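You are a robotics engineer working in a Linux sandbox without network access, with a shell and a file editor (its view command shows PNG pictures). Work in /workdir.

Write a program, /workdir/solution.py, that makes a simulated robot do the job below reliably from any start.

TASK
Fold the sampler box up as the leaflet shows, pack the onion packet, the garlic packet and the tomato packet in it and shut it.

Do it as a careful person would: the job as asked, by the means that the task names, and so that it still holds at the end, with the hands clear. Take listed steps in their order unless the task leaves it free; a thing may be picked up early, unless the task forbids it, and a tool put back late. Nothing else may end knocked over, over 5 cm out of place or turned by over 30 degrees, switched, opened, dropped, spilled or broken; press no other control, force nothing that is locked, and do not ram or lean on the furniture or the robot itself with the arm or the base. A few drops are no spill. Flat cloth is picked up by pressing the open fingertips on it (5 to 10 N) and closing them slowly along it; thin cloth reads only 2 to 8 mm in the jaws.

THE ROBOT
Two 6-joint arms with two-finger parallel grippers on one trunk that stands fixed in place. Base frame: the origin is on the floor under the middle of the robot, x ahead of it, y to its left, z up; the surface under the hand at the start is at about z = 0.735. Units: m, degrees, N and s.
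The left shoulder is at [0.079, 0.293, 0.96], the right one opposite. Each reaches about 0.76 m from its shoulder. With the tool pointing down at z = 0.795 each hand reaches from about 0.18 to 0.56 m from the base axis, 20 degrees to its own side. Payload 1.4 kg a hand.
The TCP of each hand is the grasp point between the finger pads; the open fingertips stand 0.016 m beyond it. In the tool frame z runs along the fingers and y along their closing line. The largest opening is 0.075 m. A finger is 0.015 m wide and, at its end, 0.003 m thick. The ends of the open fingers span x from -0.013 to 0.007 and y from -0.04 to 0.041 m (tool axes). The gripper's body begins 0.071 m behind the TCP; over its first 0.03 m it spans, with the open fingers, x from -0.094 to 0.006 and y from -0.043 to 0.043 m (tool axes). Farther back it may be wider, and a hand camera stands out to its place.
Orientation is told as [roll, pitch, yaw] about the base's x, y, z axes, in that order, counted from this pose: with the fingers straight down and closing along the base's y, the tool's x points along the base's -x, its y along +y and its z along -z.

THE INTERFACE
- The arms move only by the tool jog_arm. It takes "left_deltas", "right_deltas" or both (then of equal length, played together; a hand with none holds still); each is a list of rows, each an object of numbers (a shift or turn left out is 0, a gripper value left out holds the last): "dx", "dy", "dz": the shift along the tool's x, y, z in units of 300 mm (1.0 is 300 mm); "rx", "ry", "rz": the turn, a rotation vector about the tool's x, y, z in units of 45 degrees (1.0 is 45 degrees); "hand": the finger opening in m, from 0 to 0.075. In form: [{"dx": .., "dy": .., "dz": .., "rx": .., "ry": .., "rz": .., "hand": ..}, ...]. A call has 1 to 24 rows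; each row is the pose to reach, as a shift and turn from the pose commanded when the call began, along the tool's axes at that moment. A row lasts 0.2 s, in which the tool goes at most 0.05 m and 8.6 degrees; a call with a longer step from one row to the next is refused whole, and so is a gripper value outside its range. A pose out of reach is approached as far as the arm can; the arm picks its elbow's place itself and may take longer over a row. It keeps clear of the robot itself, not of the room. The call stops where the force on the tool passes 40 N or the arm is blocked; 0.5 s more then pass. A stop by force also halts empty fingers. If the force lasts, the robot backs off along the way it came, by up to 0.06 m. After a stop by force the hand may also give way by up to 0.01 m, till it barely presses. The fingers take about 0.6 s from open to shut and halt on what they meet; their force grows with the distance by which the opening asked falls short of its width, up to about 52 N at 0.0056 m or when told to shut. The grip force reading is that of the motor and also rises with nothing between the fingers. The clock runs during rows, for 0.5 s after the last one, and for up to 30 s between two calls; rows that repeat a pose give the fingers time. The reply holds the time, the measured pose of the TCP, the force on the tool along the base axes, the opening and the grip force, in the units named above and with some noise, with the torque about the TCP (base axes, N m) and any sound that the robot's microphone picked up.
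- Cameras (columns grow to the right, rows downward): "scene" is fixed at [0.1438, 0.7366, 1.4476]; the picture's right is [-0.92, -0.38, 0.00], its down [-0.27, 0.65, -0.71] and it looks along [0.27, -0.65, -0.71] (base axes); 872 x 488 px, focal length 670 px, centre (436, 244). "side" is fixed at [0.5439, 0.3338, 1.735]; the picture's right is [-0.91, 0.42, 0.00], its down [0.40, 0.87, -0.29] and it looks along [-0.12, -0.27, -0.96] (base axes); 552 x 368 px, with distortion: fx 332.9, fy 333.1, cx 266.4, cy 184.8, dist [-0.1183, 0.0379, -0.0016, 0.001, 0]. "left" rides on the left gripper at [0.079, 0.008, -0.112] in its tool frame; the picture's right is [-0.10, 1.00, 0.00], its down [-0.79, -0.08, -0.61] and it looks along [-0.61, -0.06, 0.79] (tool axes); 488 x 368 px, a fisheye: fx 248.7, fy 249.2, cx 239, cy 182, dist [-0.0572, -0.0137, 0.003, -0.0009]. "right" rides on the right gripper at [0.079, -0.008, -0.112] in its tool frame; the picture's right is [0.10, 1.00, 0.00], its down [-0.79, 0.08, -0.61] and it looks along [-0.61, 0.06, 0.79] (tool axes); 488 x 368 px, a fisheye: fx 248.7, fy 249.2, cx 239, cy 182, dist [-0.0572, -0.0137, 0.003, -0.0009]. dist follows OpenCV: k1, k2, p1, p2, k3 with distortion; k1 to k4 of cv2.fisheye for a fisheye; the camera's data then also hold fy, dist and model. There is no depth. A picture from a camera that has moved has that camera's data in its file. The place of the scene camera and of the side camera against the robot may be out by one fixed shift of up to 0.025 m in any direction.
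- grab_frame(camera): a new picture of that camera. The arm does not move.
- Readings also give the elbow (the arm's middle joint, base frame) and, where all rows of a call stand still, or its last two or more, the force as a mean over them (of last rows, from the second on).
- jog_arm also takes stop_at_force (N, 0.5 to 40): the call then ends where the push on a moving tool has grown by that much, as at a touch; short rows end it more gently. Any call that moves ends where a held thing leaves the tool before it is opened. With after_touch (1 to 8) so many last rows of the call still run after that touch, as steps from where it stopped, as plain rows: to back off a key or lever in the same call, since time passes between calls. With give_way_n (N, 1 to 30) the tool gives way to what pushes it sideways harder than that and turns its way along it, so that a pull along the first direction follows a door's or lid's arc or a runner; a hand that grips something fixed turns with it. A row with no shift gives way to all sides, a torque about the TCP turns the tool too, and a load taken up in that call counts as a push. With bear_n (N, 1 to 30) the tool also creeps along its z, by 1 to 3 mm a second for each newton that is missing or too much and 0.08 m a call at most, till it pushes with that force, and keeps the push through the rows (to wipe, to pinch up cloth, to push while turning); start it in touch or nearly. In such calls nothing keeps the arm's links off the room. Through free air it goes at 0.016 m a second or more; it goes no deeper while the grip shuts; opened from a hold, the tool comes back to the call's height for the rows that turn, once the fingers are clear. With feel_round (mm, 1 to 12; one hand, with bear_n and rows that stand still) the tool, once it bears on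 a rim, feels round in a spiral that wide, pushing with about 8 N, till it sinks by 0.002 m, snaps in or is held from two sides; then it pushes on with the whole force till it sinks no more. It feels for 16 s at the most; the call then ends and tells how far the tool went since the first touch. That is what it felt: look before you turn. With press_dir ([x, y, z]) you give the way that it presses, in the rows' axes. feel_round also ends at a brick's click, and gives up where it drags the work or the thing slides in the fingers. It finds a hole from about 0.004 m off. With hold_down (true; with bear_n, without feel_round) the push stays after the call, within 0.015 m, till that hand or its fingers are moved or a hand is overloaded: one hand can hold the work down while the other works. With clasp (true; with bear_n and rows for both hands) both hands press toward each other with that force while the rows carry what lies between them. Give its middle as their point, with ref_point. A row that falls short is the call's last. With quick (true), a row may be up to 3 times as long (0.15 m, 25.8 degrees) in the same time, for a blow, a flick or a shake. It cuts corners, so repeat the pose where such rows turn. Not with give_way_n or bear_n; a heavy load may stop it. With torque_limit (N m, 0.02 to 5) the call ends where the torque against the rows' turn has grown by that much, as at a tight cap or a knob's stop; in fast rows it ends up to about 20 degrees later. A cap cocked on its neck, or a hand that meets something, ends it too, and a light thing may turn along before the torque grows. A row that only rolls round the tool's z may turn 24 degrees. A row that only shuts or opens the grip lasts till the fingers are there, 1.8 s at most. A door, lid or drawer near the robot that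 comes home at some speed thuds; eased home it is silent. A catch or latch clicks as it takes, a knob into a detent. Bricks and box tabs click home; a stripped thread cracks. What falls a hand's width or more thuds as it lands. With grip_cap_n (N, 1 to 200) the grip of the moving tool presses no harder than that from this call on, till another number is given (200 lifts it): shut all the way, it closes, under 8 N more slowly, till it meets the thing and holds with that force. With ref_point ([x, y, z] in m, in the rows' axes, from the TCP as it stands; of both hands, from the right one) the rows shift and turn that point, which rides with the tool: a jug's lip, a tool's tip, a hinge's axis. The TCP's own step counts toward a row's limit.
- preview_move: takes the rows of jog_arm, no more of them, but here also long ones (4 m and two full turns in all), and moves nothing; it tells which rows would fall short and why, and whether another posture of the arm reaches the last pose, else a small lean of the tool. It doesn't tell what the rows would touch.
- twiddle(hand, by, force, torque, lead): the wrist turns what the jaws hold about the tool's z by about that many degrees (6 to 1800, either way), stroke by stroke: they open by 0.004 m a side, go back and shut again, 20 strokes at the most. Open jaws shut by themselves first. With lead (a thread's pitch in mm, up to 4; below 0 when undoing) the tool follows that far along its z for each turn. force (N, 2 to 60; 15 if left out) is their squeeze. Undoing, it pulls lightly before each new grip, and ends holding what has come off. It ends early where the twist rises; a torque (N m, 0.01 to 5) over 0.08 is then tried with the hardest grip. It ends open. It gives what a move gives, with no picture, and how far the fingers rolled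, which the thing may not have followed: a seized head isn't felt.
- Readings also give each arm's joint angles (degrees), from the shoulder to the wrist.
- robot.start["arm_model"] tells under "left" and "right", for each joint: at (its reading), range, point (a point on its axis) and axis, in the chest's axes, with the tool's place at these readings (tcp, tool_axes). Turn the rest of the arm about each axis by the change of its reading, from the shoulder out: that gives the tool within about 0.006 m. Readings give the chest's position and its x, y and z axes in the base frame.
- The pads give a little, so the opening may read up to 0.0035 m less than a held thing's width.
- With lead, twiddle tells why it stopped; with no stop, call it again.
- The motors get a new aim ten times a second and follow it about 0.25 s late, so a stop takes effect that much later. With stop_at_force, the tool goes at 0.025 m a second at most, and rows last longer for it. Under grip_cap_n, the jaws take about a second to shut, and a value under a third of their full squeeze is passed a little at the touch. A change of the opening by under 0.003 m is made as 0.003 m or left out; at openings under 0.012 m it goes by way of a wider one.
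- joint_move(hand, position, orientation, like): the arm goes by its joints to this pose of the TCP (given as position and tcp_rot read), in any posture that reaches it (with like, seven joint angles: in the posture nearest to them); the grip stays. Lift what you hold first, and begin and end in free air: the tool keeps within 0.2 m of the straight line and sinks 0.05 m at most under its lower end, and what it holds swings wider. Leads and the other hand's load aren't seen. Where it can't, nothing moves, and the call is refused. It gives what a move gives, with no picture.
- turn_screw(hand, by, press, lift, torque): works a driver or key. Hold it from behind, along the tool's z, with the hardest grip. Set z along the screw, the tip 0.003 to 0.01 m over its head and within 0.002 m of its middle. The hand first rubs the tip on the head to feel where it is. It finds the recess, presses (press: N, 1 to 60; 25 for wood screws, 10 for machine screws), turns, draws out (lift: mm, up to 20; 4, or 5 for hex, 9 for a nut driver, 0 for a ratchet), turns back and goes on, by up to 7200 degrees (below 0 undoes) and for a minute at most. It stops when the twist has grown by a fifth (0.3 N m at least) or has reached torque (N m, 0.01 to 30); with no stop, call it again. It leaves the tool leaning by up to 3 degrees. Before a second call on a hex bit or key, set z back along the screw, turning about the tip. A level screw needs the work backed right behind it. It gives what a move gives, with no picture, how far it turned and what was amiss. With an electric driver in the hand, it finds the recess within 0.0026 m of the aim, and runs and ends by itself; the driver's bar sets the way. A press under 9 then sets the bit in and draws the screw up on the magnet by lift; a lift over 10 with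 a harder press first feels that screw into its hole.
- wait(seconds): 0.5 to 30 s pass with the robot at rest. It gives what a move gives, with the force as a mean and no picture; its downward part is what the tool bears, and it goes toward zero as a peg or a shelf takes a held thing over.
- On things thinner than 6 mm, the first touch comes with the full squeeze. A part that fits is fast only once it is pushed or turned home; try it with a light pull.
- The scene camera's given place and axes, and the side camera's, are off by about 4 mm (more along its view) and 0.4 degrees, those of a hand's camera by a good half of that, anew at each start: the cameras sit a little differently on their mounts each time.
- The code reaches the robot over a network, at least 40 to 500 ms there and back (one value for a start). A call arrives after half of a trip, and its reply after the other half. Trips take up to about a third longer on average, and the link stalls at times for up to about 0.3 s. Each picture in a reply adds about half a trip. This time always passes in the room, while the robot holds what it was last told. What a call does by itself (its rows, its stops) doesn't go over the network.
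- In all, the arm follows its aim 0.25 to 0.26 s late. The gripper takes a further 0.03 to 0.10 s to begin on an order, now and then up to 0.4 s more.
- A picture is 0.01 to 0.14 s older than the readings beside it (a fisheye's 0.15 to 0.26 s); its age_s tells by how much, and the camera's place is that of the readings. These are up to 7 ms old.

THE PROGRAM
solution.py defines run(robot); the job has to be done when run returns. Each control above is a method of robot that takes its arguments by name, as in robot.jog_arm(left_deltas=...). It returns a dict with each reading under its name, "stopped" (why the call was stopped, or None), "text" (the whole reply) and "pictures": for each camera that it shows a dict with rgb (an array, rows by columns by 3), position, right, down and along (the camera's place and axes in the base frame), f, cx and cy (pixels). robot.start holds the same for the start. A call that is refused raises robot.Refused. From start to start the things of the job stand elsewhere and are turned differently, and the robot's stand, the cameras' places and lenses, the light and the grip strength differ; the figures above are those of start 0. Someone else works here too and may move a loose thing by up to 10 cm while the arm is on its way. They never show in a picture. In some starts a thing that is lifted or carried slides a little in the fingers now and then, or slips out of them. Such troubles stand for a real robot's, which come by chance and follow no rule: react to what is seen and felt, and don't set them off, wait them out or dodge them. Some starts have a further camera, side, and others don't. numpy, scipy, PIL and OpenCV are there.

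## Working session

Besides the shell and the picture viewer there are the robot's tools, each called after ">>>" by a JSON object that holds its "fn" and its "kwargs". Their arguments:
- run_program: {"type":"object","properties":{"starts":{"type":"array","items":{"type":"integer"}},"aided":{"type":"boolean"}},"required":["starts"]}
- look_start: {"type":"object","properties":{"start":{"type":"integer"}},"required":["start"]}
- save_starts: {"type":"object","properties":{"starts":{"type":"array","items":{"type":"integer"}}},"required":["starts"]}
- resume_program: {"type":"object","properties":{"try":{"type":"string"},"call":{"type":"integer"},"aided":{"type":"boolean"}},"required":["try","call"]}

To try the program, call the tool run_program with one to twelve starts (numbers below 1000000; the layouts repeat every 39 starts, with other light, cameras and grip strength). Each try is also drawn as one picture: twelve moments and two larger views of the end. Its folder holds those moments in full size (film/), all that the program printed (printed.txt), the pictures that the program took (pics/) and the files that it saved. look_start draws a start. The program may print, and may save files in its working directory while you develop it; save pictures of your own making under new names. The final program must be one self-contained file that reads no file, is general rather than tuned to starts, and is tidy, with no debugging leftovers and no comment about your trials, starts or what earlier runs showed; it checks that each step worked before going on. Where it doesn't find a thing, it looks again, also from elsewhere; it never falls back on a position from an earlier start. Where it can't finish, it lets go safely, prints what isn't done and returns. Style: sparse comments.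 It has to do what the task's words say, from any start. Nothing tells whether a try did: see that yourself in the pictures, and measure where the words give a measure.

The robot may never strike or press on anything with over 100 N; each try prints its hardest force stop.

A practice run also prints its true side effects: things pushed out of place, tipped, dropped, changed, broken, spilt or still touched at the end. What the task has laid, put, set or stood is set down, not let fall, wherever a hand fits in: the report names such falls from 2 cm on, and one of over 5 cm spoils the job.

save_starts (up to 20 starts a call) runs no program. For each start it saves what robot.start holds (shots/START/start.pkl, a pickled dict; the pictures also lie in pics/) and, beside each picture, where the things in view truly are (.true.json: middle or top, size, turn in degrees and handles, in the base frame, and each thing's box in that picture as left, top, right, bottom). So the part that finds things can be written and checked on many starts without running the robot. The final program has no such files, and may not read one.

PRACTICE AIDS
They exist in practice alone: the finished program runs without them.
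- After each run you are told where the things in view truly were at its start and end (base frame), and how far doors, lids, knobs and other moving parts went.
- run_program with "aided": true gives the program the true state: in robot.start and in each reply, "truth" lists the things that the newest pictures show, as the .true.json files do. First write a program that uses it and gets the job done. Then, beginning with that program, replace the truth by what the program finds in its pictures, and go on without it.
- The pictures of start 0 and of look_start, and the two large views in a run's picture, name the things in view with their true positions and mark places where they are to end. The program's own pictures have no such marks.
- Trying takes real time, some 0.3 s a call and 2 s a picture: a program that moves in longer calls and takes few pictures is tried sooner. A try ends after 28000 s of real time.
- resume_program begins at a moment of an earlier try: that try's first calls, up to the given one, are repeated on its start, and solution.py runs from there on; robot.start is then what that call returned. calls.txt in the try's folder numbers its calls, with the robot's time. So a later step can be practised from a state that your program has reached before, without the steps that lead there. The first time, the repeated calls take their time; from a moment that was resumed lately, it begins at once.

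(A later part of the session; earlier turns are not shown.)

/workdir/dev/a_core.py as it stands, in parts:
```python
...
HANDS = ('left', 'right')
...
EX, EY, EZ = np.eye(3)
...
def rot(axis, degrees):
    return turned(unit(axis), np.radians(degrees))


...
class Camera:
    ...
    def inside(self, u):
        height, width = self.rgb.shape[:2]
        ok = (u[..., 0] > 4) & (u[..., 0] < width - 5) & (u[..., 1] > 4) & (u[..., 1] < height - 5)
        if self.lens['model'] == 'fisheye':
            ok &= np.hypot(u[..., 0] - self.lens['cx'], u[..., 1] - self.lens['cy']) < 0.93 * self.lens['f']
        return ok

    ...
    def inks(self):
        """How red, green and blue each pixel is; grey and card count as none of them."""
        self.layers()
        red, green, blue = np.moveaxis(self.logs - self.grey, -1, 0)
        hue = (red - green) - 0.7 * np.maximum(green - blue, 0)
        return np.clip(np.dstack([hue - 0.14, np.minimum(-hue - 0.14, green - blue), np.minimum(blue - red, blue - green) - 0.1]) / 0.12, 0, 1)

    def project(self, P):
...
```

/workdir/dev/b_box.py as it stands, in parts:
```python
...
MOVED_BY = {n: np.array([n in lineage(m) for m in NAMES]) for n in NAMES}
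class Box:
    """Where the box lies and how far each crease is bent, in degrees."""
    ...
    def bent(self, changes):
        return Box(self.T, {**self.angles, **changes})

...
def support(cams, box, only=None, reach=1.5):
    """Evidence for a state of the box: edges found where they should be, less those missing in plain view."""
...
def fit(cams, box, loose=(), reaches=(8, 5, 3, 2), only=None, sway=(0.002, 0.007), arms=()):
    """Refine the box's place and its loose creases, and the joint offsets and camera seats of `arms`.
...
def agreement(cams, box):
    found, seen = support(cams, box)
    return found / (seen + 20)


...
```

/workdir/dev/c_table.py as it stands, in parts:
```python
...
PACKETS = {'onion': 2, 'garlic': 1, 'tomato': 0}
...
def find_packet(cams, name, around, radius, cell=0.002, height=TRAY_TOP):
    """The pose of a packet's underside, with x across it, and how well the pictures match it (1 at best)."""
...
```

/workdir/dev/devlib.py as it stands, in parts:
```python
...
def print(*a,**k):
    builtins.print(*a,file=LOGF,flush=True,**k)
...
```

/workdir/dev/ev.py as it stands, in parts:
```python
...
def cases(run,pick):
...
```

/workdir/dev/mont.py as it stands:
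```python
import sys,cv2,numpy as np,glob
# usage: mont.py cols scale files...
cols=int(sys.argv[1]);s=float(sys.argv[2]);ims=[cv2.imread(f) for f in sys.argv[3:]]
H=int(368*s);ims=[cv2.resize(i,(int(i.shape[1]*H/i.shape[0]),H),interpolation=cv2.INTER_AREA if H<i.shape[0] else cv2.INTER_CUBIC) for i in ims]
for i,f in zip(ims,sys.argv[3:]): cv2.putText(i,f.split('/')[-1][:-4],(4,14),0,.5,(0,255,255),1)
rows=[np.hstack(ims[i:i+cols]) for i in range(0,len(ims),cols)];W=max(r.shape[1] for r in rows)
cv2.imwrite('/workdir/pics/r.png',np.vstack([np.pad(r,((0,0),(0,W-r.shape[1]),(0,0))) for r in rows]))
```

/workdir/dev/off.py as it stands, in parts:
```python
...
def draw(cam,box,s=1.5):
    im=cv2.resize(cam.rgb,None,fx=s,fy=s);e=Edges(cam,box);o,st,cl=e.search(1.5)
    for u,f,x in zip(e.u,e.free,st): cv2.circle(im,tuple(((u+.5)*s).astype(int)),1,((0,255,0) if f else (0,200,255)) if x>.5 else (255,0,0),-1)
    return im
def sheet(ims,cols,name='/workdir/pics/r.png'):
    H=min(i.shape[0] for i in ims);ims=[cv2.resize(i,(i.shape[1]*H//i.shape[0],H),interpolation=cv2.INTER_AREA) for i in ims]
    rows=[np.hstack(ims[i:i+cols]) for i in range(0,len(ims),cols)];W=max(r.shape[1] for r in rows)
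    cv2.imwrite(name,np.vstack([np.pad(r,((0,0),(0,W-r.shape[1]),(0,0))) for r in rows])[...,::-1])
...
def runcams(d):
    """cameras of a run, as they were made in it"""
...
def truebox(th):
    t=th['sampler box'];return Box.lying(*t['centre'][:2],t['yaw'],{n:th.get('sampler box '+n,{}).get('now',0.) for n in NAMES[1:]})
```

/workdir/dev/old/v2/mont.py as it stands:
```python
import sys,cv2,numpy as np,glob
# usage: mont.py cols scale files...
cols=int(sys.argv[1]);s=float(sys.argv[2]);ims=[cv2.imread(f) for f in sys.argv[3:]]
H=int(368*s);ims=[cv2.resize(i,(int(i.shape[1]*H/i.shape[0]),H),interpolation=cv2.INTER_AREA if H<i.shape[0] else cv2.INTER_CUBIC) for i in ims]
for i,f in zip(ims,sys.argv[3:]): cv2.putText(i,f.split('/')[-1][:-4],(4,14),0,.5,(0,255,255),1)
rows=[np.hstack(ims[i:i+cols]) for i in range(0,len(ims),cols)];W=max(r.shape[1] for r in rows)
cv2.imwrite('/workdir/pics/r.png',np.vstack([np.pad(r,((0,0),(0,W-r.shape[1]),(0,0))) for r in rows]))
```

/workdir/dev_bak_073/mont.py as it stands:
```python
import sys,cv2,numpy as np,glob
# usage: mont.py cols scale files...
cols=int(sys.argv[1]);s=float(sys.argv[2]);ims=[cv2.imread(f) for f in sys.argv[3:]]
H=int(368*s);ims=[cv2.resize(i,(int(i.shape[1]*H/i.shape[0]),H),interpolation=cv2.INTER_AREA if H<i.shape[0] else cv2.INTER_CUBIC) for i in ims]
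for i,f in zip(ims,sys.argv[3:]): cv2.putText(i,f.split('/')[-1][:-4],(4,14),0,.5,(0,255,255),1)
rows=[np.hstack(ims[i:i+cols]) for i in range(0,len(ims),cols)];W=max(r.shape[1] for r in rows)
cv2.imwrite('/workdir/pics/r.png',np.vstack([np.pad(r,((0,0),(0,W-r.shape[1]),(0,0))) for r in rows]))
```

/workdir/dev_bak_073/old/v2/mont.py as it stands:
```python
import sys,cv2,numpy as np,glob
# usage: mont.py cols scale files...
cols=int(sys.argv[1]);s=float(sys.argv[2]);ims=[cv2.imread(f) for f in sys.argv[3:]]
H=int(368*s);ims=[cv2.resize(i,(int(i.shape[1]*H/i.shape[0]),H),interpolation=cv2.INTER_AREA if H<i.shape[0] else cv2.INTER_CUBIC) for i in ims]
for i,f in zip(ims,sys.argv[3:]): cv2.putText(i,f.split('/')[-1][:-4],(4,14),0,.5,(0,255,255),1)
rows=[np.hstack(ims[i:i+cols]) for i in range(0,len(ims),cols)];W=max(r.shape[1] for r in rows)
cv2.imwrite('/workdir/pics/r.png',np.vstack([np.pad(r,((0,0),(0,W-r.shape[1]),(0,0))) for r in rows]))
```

```bash
cd /workdir/dev; ls ../runs/075_start28; cat ../runs/075_start28/printed.txt | head; grep -rl "dropped\|slip" ../runs/075_start28 --include=*.txt --include=*.json | head -3; python3 mont.py 3 0.9 $(ls ../runs/075_start28/pics/*_right.png | sort -t/ -k5 -n | tail -12 | sed -n '1p;2p;5p') $(ls ../runs/075_start28/pics/*_scene.png | sort -t/ -k5 -n | tail -1)
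```

```text
calls.txt
film
film.png
log.pkl
log.txt
pics
printed.txt
solution.py
state_0.py
state_1.py
state_2.py
state_3.py
state_4.py
state_5.py
state_6.py
```

View /workdir/pics/r.png

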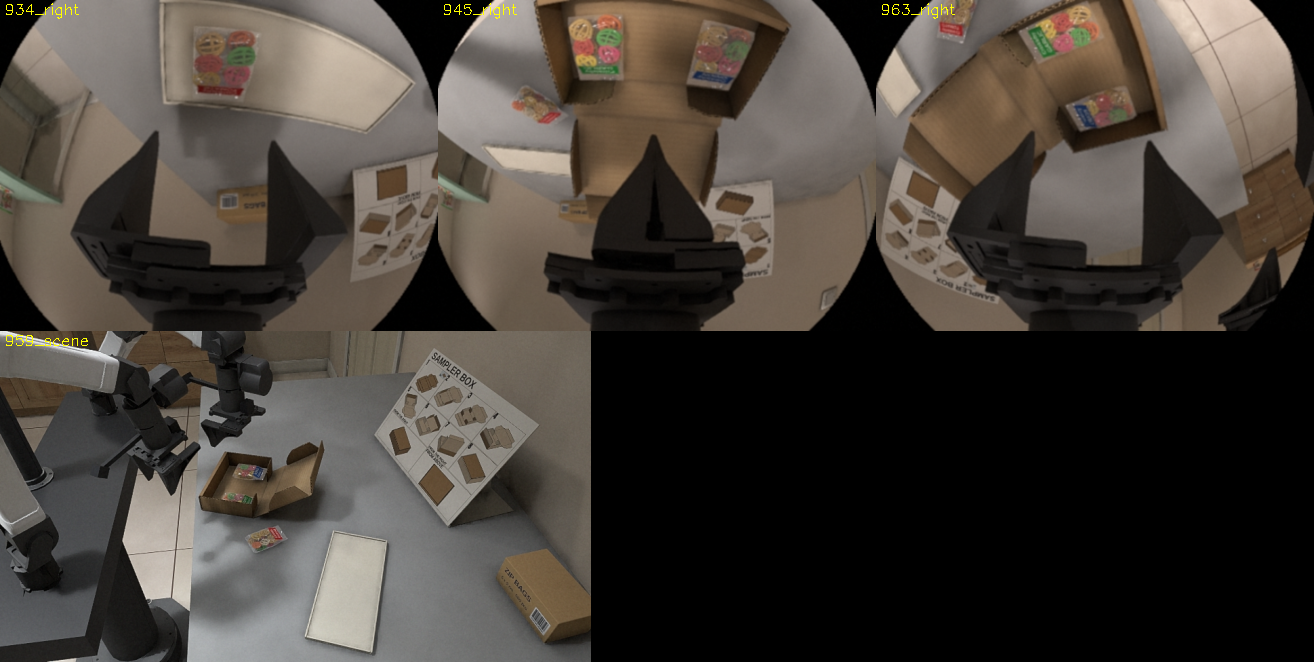

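```bash
cd /workdir/dev; cat > t30.py <<'EOF'
from off import *
arms,cams=runcams('/workdir/runs/075_start28');ims=[]
def rect(c,P,yaw,z):
    g=np.mgrid[.056:-.056:-.0005,-.04:.04:.0005];G=np.stack([g[1],g[0],0*g[0]],-1)@rot(EZ,yaw).T+[*P,z];u=c.project(G).astype(np.float32)
    if not c.inside(u).all(): return
    a=cv2.remap(c.rgb,u[...,0],u[...,1],cv2.INTER_CUBIC);b=cv2.remap(c.inks(),u[...,0],u[...,1],cv2.INTER_LINEAR);return np.vstack([a,np.uint8(b*255)])
for c in cams:
    c.T=c.info['T'];t=c.info['t']
    if c.info['name'] in HANDS and (1452<t<1461 or t>1476):
        P,yaw,z=((.615,-.392),-110,.755) if t<1470 else ((.483,-.156),110,.749)
        if np.linalg.norm(c.T[:3,3]-[*P,z])<.4:
            r=rect(c,P,yaw,z)
            if r is not None: ims.append(r);print(c.file[-14:],t,[round(find_packet([c],n,np.array([*P,z]),.03,height=z-.014)[1],2) for n in PACKETS])
sheet(ims[:9],9)
EOF
python3 t30.py
```

```text
/932_right.png 1457.6 [0.23, 0.23, 0.71]
/934_right.png 1460.1 [0.25, 0.25, 0.68]
/945_right.png 1484.9 [0.26, 0.26, 0.29]
/954_right.png 1496.2 [0.26, 0.26, 0.29]
/958_right.png 1500.8 [0.22, 0.22, 0.24]
/967_right.png 1513.1 [0.25, 0.25, 0.29]
/969_right.png 1516.3 [0.27, 0.27, 0.31]
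/979_right.png 1535.3 [0.25, 0.25, 0.31]
```

View /workdir/pics/r.png

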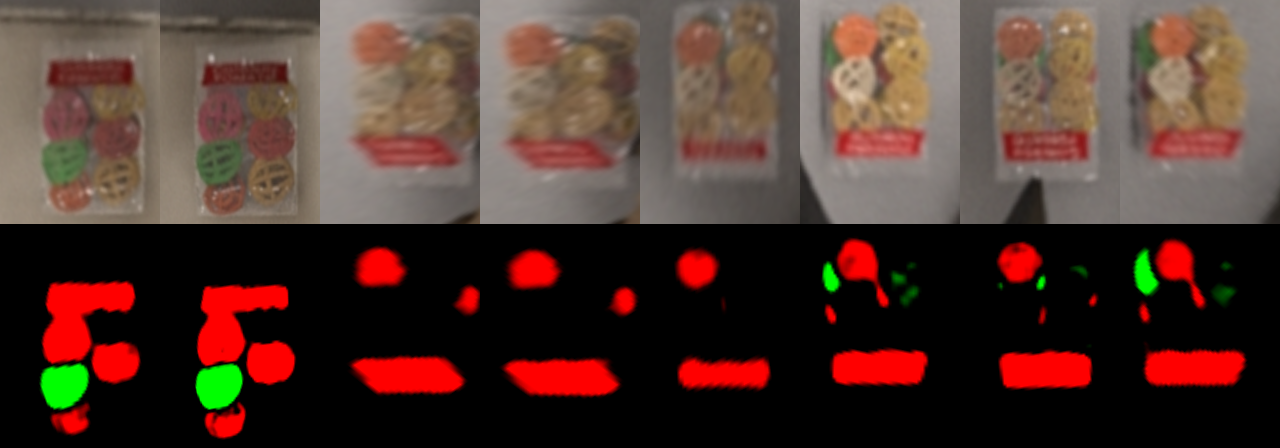

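```bash
cd /workdir/dev; python3 tl.py ../runs/075_start39 1629 1680 B,L,P -15,6 | cut -c1-140; python3 tl.py ../runs/075_start39 1693 1712 B,L,P -16,14 | cut -c1-140
```

```text
1629.1 392,123,736 18 0 B42? L1 P66 | l 4,256,166 j74.5 g0 e0,0,0 F0,-1,3 | r 7,-84,94 j0.0 g37 e2,0,2 F-9,-3,0
1631.6 392,124,736 18 0 B42? L0 P66 | l 1,259,121 j74.5 g0 e0,0,0 F0,-1,3 | r 1,-81,45 j0.0 g38 e0,-1,1 F2,-1,2
1633.5 392,126,736 18 0 B42? L0 P66 | l 1,258,121 j74.5 g0 e1,0,0 F1,-1,2 | r 3,-81,44 j0.0 g38 e2,1,12 F-1,-2,5
1635.5 392,126,736 18 0 B42? L0 P66 | l 1,258,71 j74.5 g0 e0,1,0 F0,0,2 | r 3,-81,44 j0.0 g38 e2,1,12 F0,-3,7
1641.2 391,128,737 18 0 B91 L23 P66 | l -3,68,104 j74.4 g0 e-3,15,41 F-1,2,3 | r 4,-80,44 j0.0 g38 e2,4,12 F0,-3,5
1643.3 391,128,736 18 0 B91 L46 P66 | l -3,50,66 j74.6 g1 e-3,-2,2 F0,-1,5 | r 4,-80,44 j0.0 g38 e3,4,12 F0,-3,5
1644.7 391,128,736 18 0 B91 L58 P66 | l -3,43,56 j74.7 g1 e-3,-1,2 F-6,4,5 | r 4,-80,44 j0.0 g37 e3,4,11 F1,-2,6
1647.0 391,128,736 18 0 B91 L60 P66 | l -2,41,57 j64.9 g0 e-2,0,0 F-1,2,-2 | r 5,-78,100 j0.0 g38 e0,2,2 F-11,-3,-1
1649.5 391,129,736 18 0 B90 L62 P114 | l 0,39,56 j65.0 g0 e0,-1,0 F-2,3,-1 | r 8,-58,75 j0.0 g38 e4,5,4 F-10,-6,1
1652.0 391,129,736 18 0 B91 L61 P112 | l 0,39,56 j65.0 g1 e0,-1,0 F-1,2,-2 | r 8,-56,53 j0.0 g38 e4,12,10 F0,-1,4
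1654.0 393,123,736 18 0 B91 L65 P119 | l -1,38,52 j64.9 g1 e0,-2,6 F-5,9,10 | r 7,-53,44 j0.0 g38 e3,9,2 F0,-2,3
1657.5 395,116,736 16 0 B87 L87 P45 | l -1,52,36 j73.7 g2 e1,-1,2 F-4,1,10 | r 6,-98,65 j0.0 g38 e-2,1,-3 F7,3,-3
1659.2 395,116,736 16 0 B87 L87 P44 | l -1,52,36 j73.7 g2 e1,-1,2 F-4,1,10 | r 6,-98,65 j0.0 g38 e-2,1,-3 F7,2,-3
1662.5 394,111,736 16 0 B76 L59 P55 | l 0,75,71 j73.3 g0 e0,-1,1 F0,-1,-4 | r 8,-94,65 j0.0 g38 e-2,1,-4 F7,1,-3
1664.2 400,95,736 17 0 B60 L54 P56 | l 0,93,105 j73.3 g0 e0,-1,0 F1,0,-3 | r 8,-77,127 j0.0 g38 e1,1,-1 F-1,1,-2
1669.4 397,93,736 19 0 B52 L49 P56 | l -41,128,155 j73.3 g0 e0,1,1 F0,1,-4 | r -195,-77,153 j75.0 g0 e1,0,-1 F5,4,1
1693.3 397,93,736 19 0 B52? L49 P56 | l 3,93,188 j73.3 g0 e1,1,-1 F5,0,0 | r 6,-86,94 j0.0 g38 e4,-1,2 F-10,-1,0
1695.8 397,95,736 19 0 B51 L49 P56 | l 1,104,142 j73.3 g0 e0,1,-2 F1,-1,3 | r 5,-74,51 j0.0 g38 e-1,0,6 F-10,-3,2
1697.7 397,96,736 19 0 B51 L48 P56 | l 1,104,142 j73.3 g0 e0,1,-3 F0,-1,3 | r 6,-73,49 j0.0 g38 e0,2,16 F-4,-3,10
1699.6 397,96,736 19 0 B51 L48 P56 | l 0,103,96 j73.3 g0 e-1,1,1 F1,0,4 | r 5,-72,49 j0.0 g38 e0,2,16 F-3,-3,9
1702.9 397,97,736 19 0 B85 L54 P56 | l 2,38,66 j67.3 g0 e1,-10,8 F-1,2,-4 | r 5,-70,49 j0.0 g38 e0,6,17 F-6,-5,9
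1704.2 397,98,736 19 0 B81 L62 P56 | l 3,43,60 j67.5 g1 e2,-4,4 F-1,0,-1 | r 5,-72,49 j0.0 g38 e0,5,16 F-6,-4,9
1705.4 397,98,736 19 0 B82 L63 P56 | l 2,46,57 j67.4 g1 e2,-1,2 F-1,1,0 | r 5,-72,49 j0.0 g38 e1,5,16 F-6,-4,9
1707.7 397,95,736 19 0 B81 L62 P67 | l 3,49,58 j67.3 g0 e2,-1,2 F-1,1,0 | r 10,-76,98 j0.0 g38 e4,-8,-8 F-1,-2,-1
1710.6 397,95,736 19 0 B81 L62 P107 | l 3,49,58 j67.2 g0 e2,-1,3 F-1,4,0 | r 7,-50,58 j0.0 g37 e-2,2,-13 F-10,-7,0
```

```bash
cd /workdir/dev; sed -n '/^def fit/,$p' b_box.py | sed -n '/^def support/,/^def locate/p'; cat > t31.py <<'EOF'
from ev import *
for m,cams,box,tb in list(cases('075_start39',lambda m:m['t']>1660))[:2]:
    b=fit(cams,box.bent(tb.angles),reaches=(24,16,10,6,4,3));g=fit(cams,Box(b.T,m['got']),reaches=(10,6,4,3))
    print(m['t'],{k:(round(box.angles[k]),round(m['got'][k]),round(tb.angles[k])) for k in m['spans']},len(cams),box.place*1e3,b.place*1e3,g.place*1e3,agreement(cams,b),agreement(cams,g),[round(support(cams,x,MOVED_BY['back wall'],2)[0]) for x in (b,g)])
    sheet([draw(c,b,1) for c in cams[2:5]]+[draw(c,g,1) for c in cams[2:5]],3) if m['t']<1700 else 0
EOF
python3 t31.py
```

```text
1669.4 {'back wall': (60, 69, 52), 'lid': (56, 42, 49), 'lid flap': (67, 54, 56)} 6 [  376.7   128.6 17565.5] [  385.3   101.7 18713.7] [  380.7   110.7 19116.3] 0.50391232172414 0.6028955636629418 [388, 448]
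1730.2 {'back wall': (60, 69, 52), 'lid': (56, 41, 49), 'lid flap': (54, 74, 58)} 6 [  381.2   114.1 19730.3] [  384.2    94.4 20690. ] [  382.4    98.4 19913.2] 0.46847529331593346 0.6396913625910445 [250, 410]
```

View /workdir/pics/r.png

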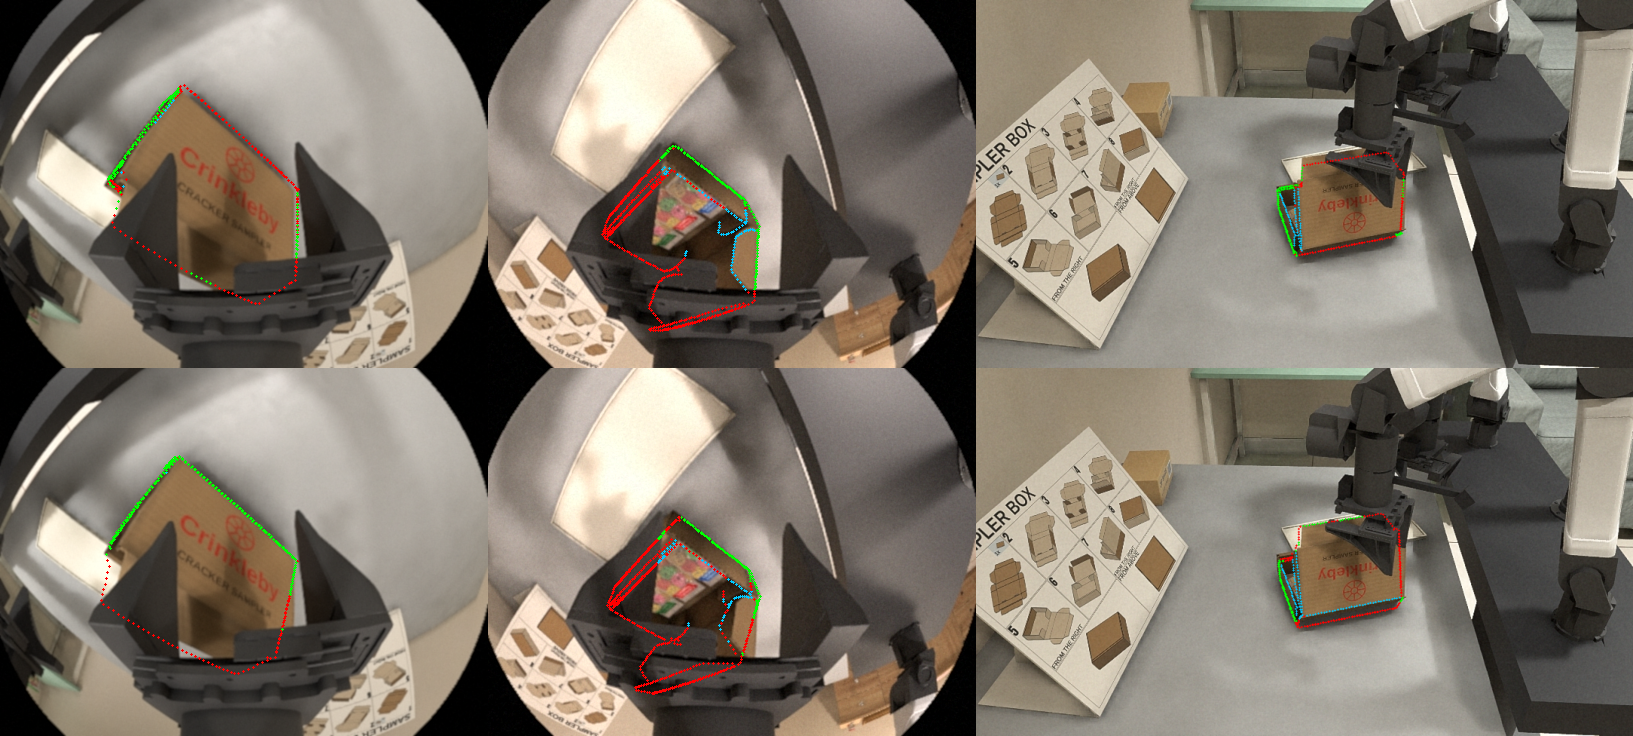

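```bash
cd /workdir/dev; cat > t32.py <<'EOF'
from off import *
for run in ['075_start3','075_start37','075_start9']:
    st,LOG,C,M=pickle.load(open('/workdir/runs/'+run+'/log.pkl','rb'))
    arms,cams=runcams('/workdir/runs/'+run);n=8+sum(c in [x['name'] for x in C] for c in ('scene','side'))
    cams=cams[2:2+n];tb=truebox({t['name']:t for t in st['truth']})
    b=fit(cams,tb,reaches=(24,16,10,6,4,3,2,2),sway=(0.0015,0.005),arms=list(arms.values()))
    print(run,tb.place*[1e3,1e3,1],b.place*[1e3,1e3,1],[c.info['name'][0]+'%.2f'%agreement([c],b) for c in cams],round(agreement(cams,b),2))
    if run=='075_start3': sheet([draw(c,b,.7) for c in cams[:1]+cams[-5:-4]+cams[-1:]],3)
EOF
python3 t32.py; sed -n '/^def agreement/,/^$/p' b_box.py
```

```text
075_start3 [476. -72. -36.] [477.4 -61.6 -35.3] ['s0.22', 's0.90', 'l0.87', 'l0.87', 'l0.82', 'l0.85', 'r0.89', 'r0.88', 'r0.86', 'r0.86'] 0.92
075_start37 [445. 328.  16.] [455.8 325.7  16.4] ['s0.87', 's0.86', 'l0.88', 'l0.82', 'l0.79', 'l0.85', 'r0.86', 'r0.89', 'r0.86', 'r0.86'] 0.93
075_start9 [366. 162. -31.] [353.8 160.5 -30.3] ['s0.81', 's0.88', 'l0.90', 'l0.83', 'l0.77', 'l0.87', 'r0.89', 'r0.88', 'r0.85', 'r0.83'] 0.94
def agreement(cams, box):
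    found, seen = support(cams, box)
    return found / (seen + 20)
```

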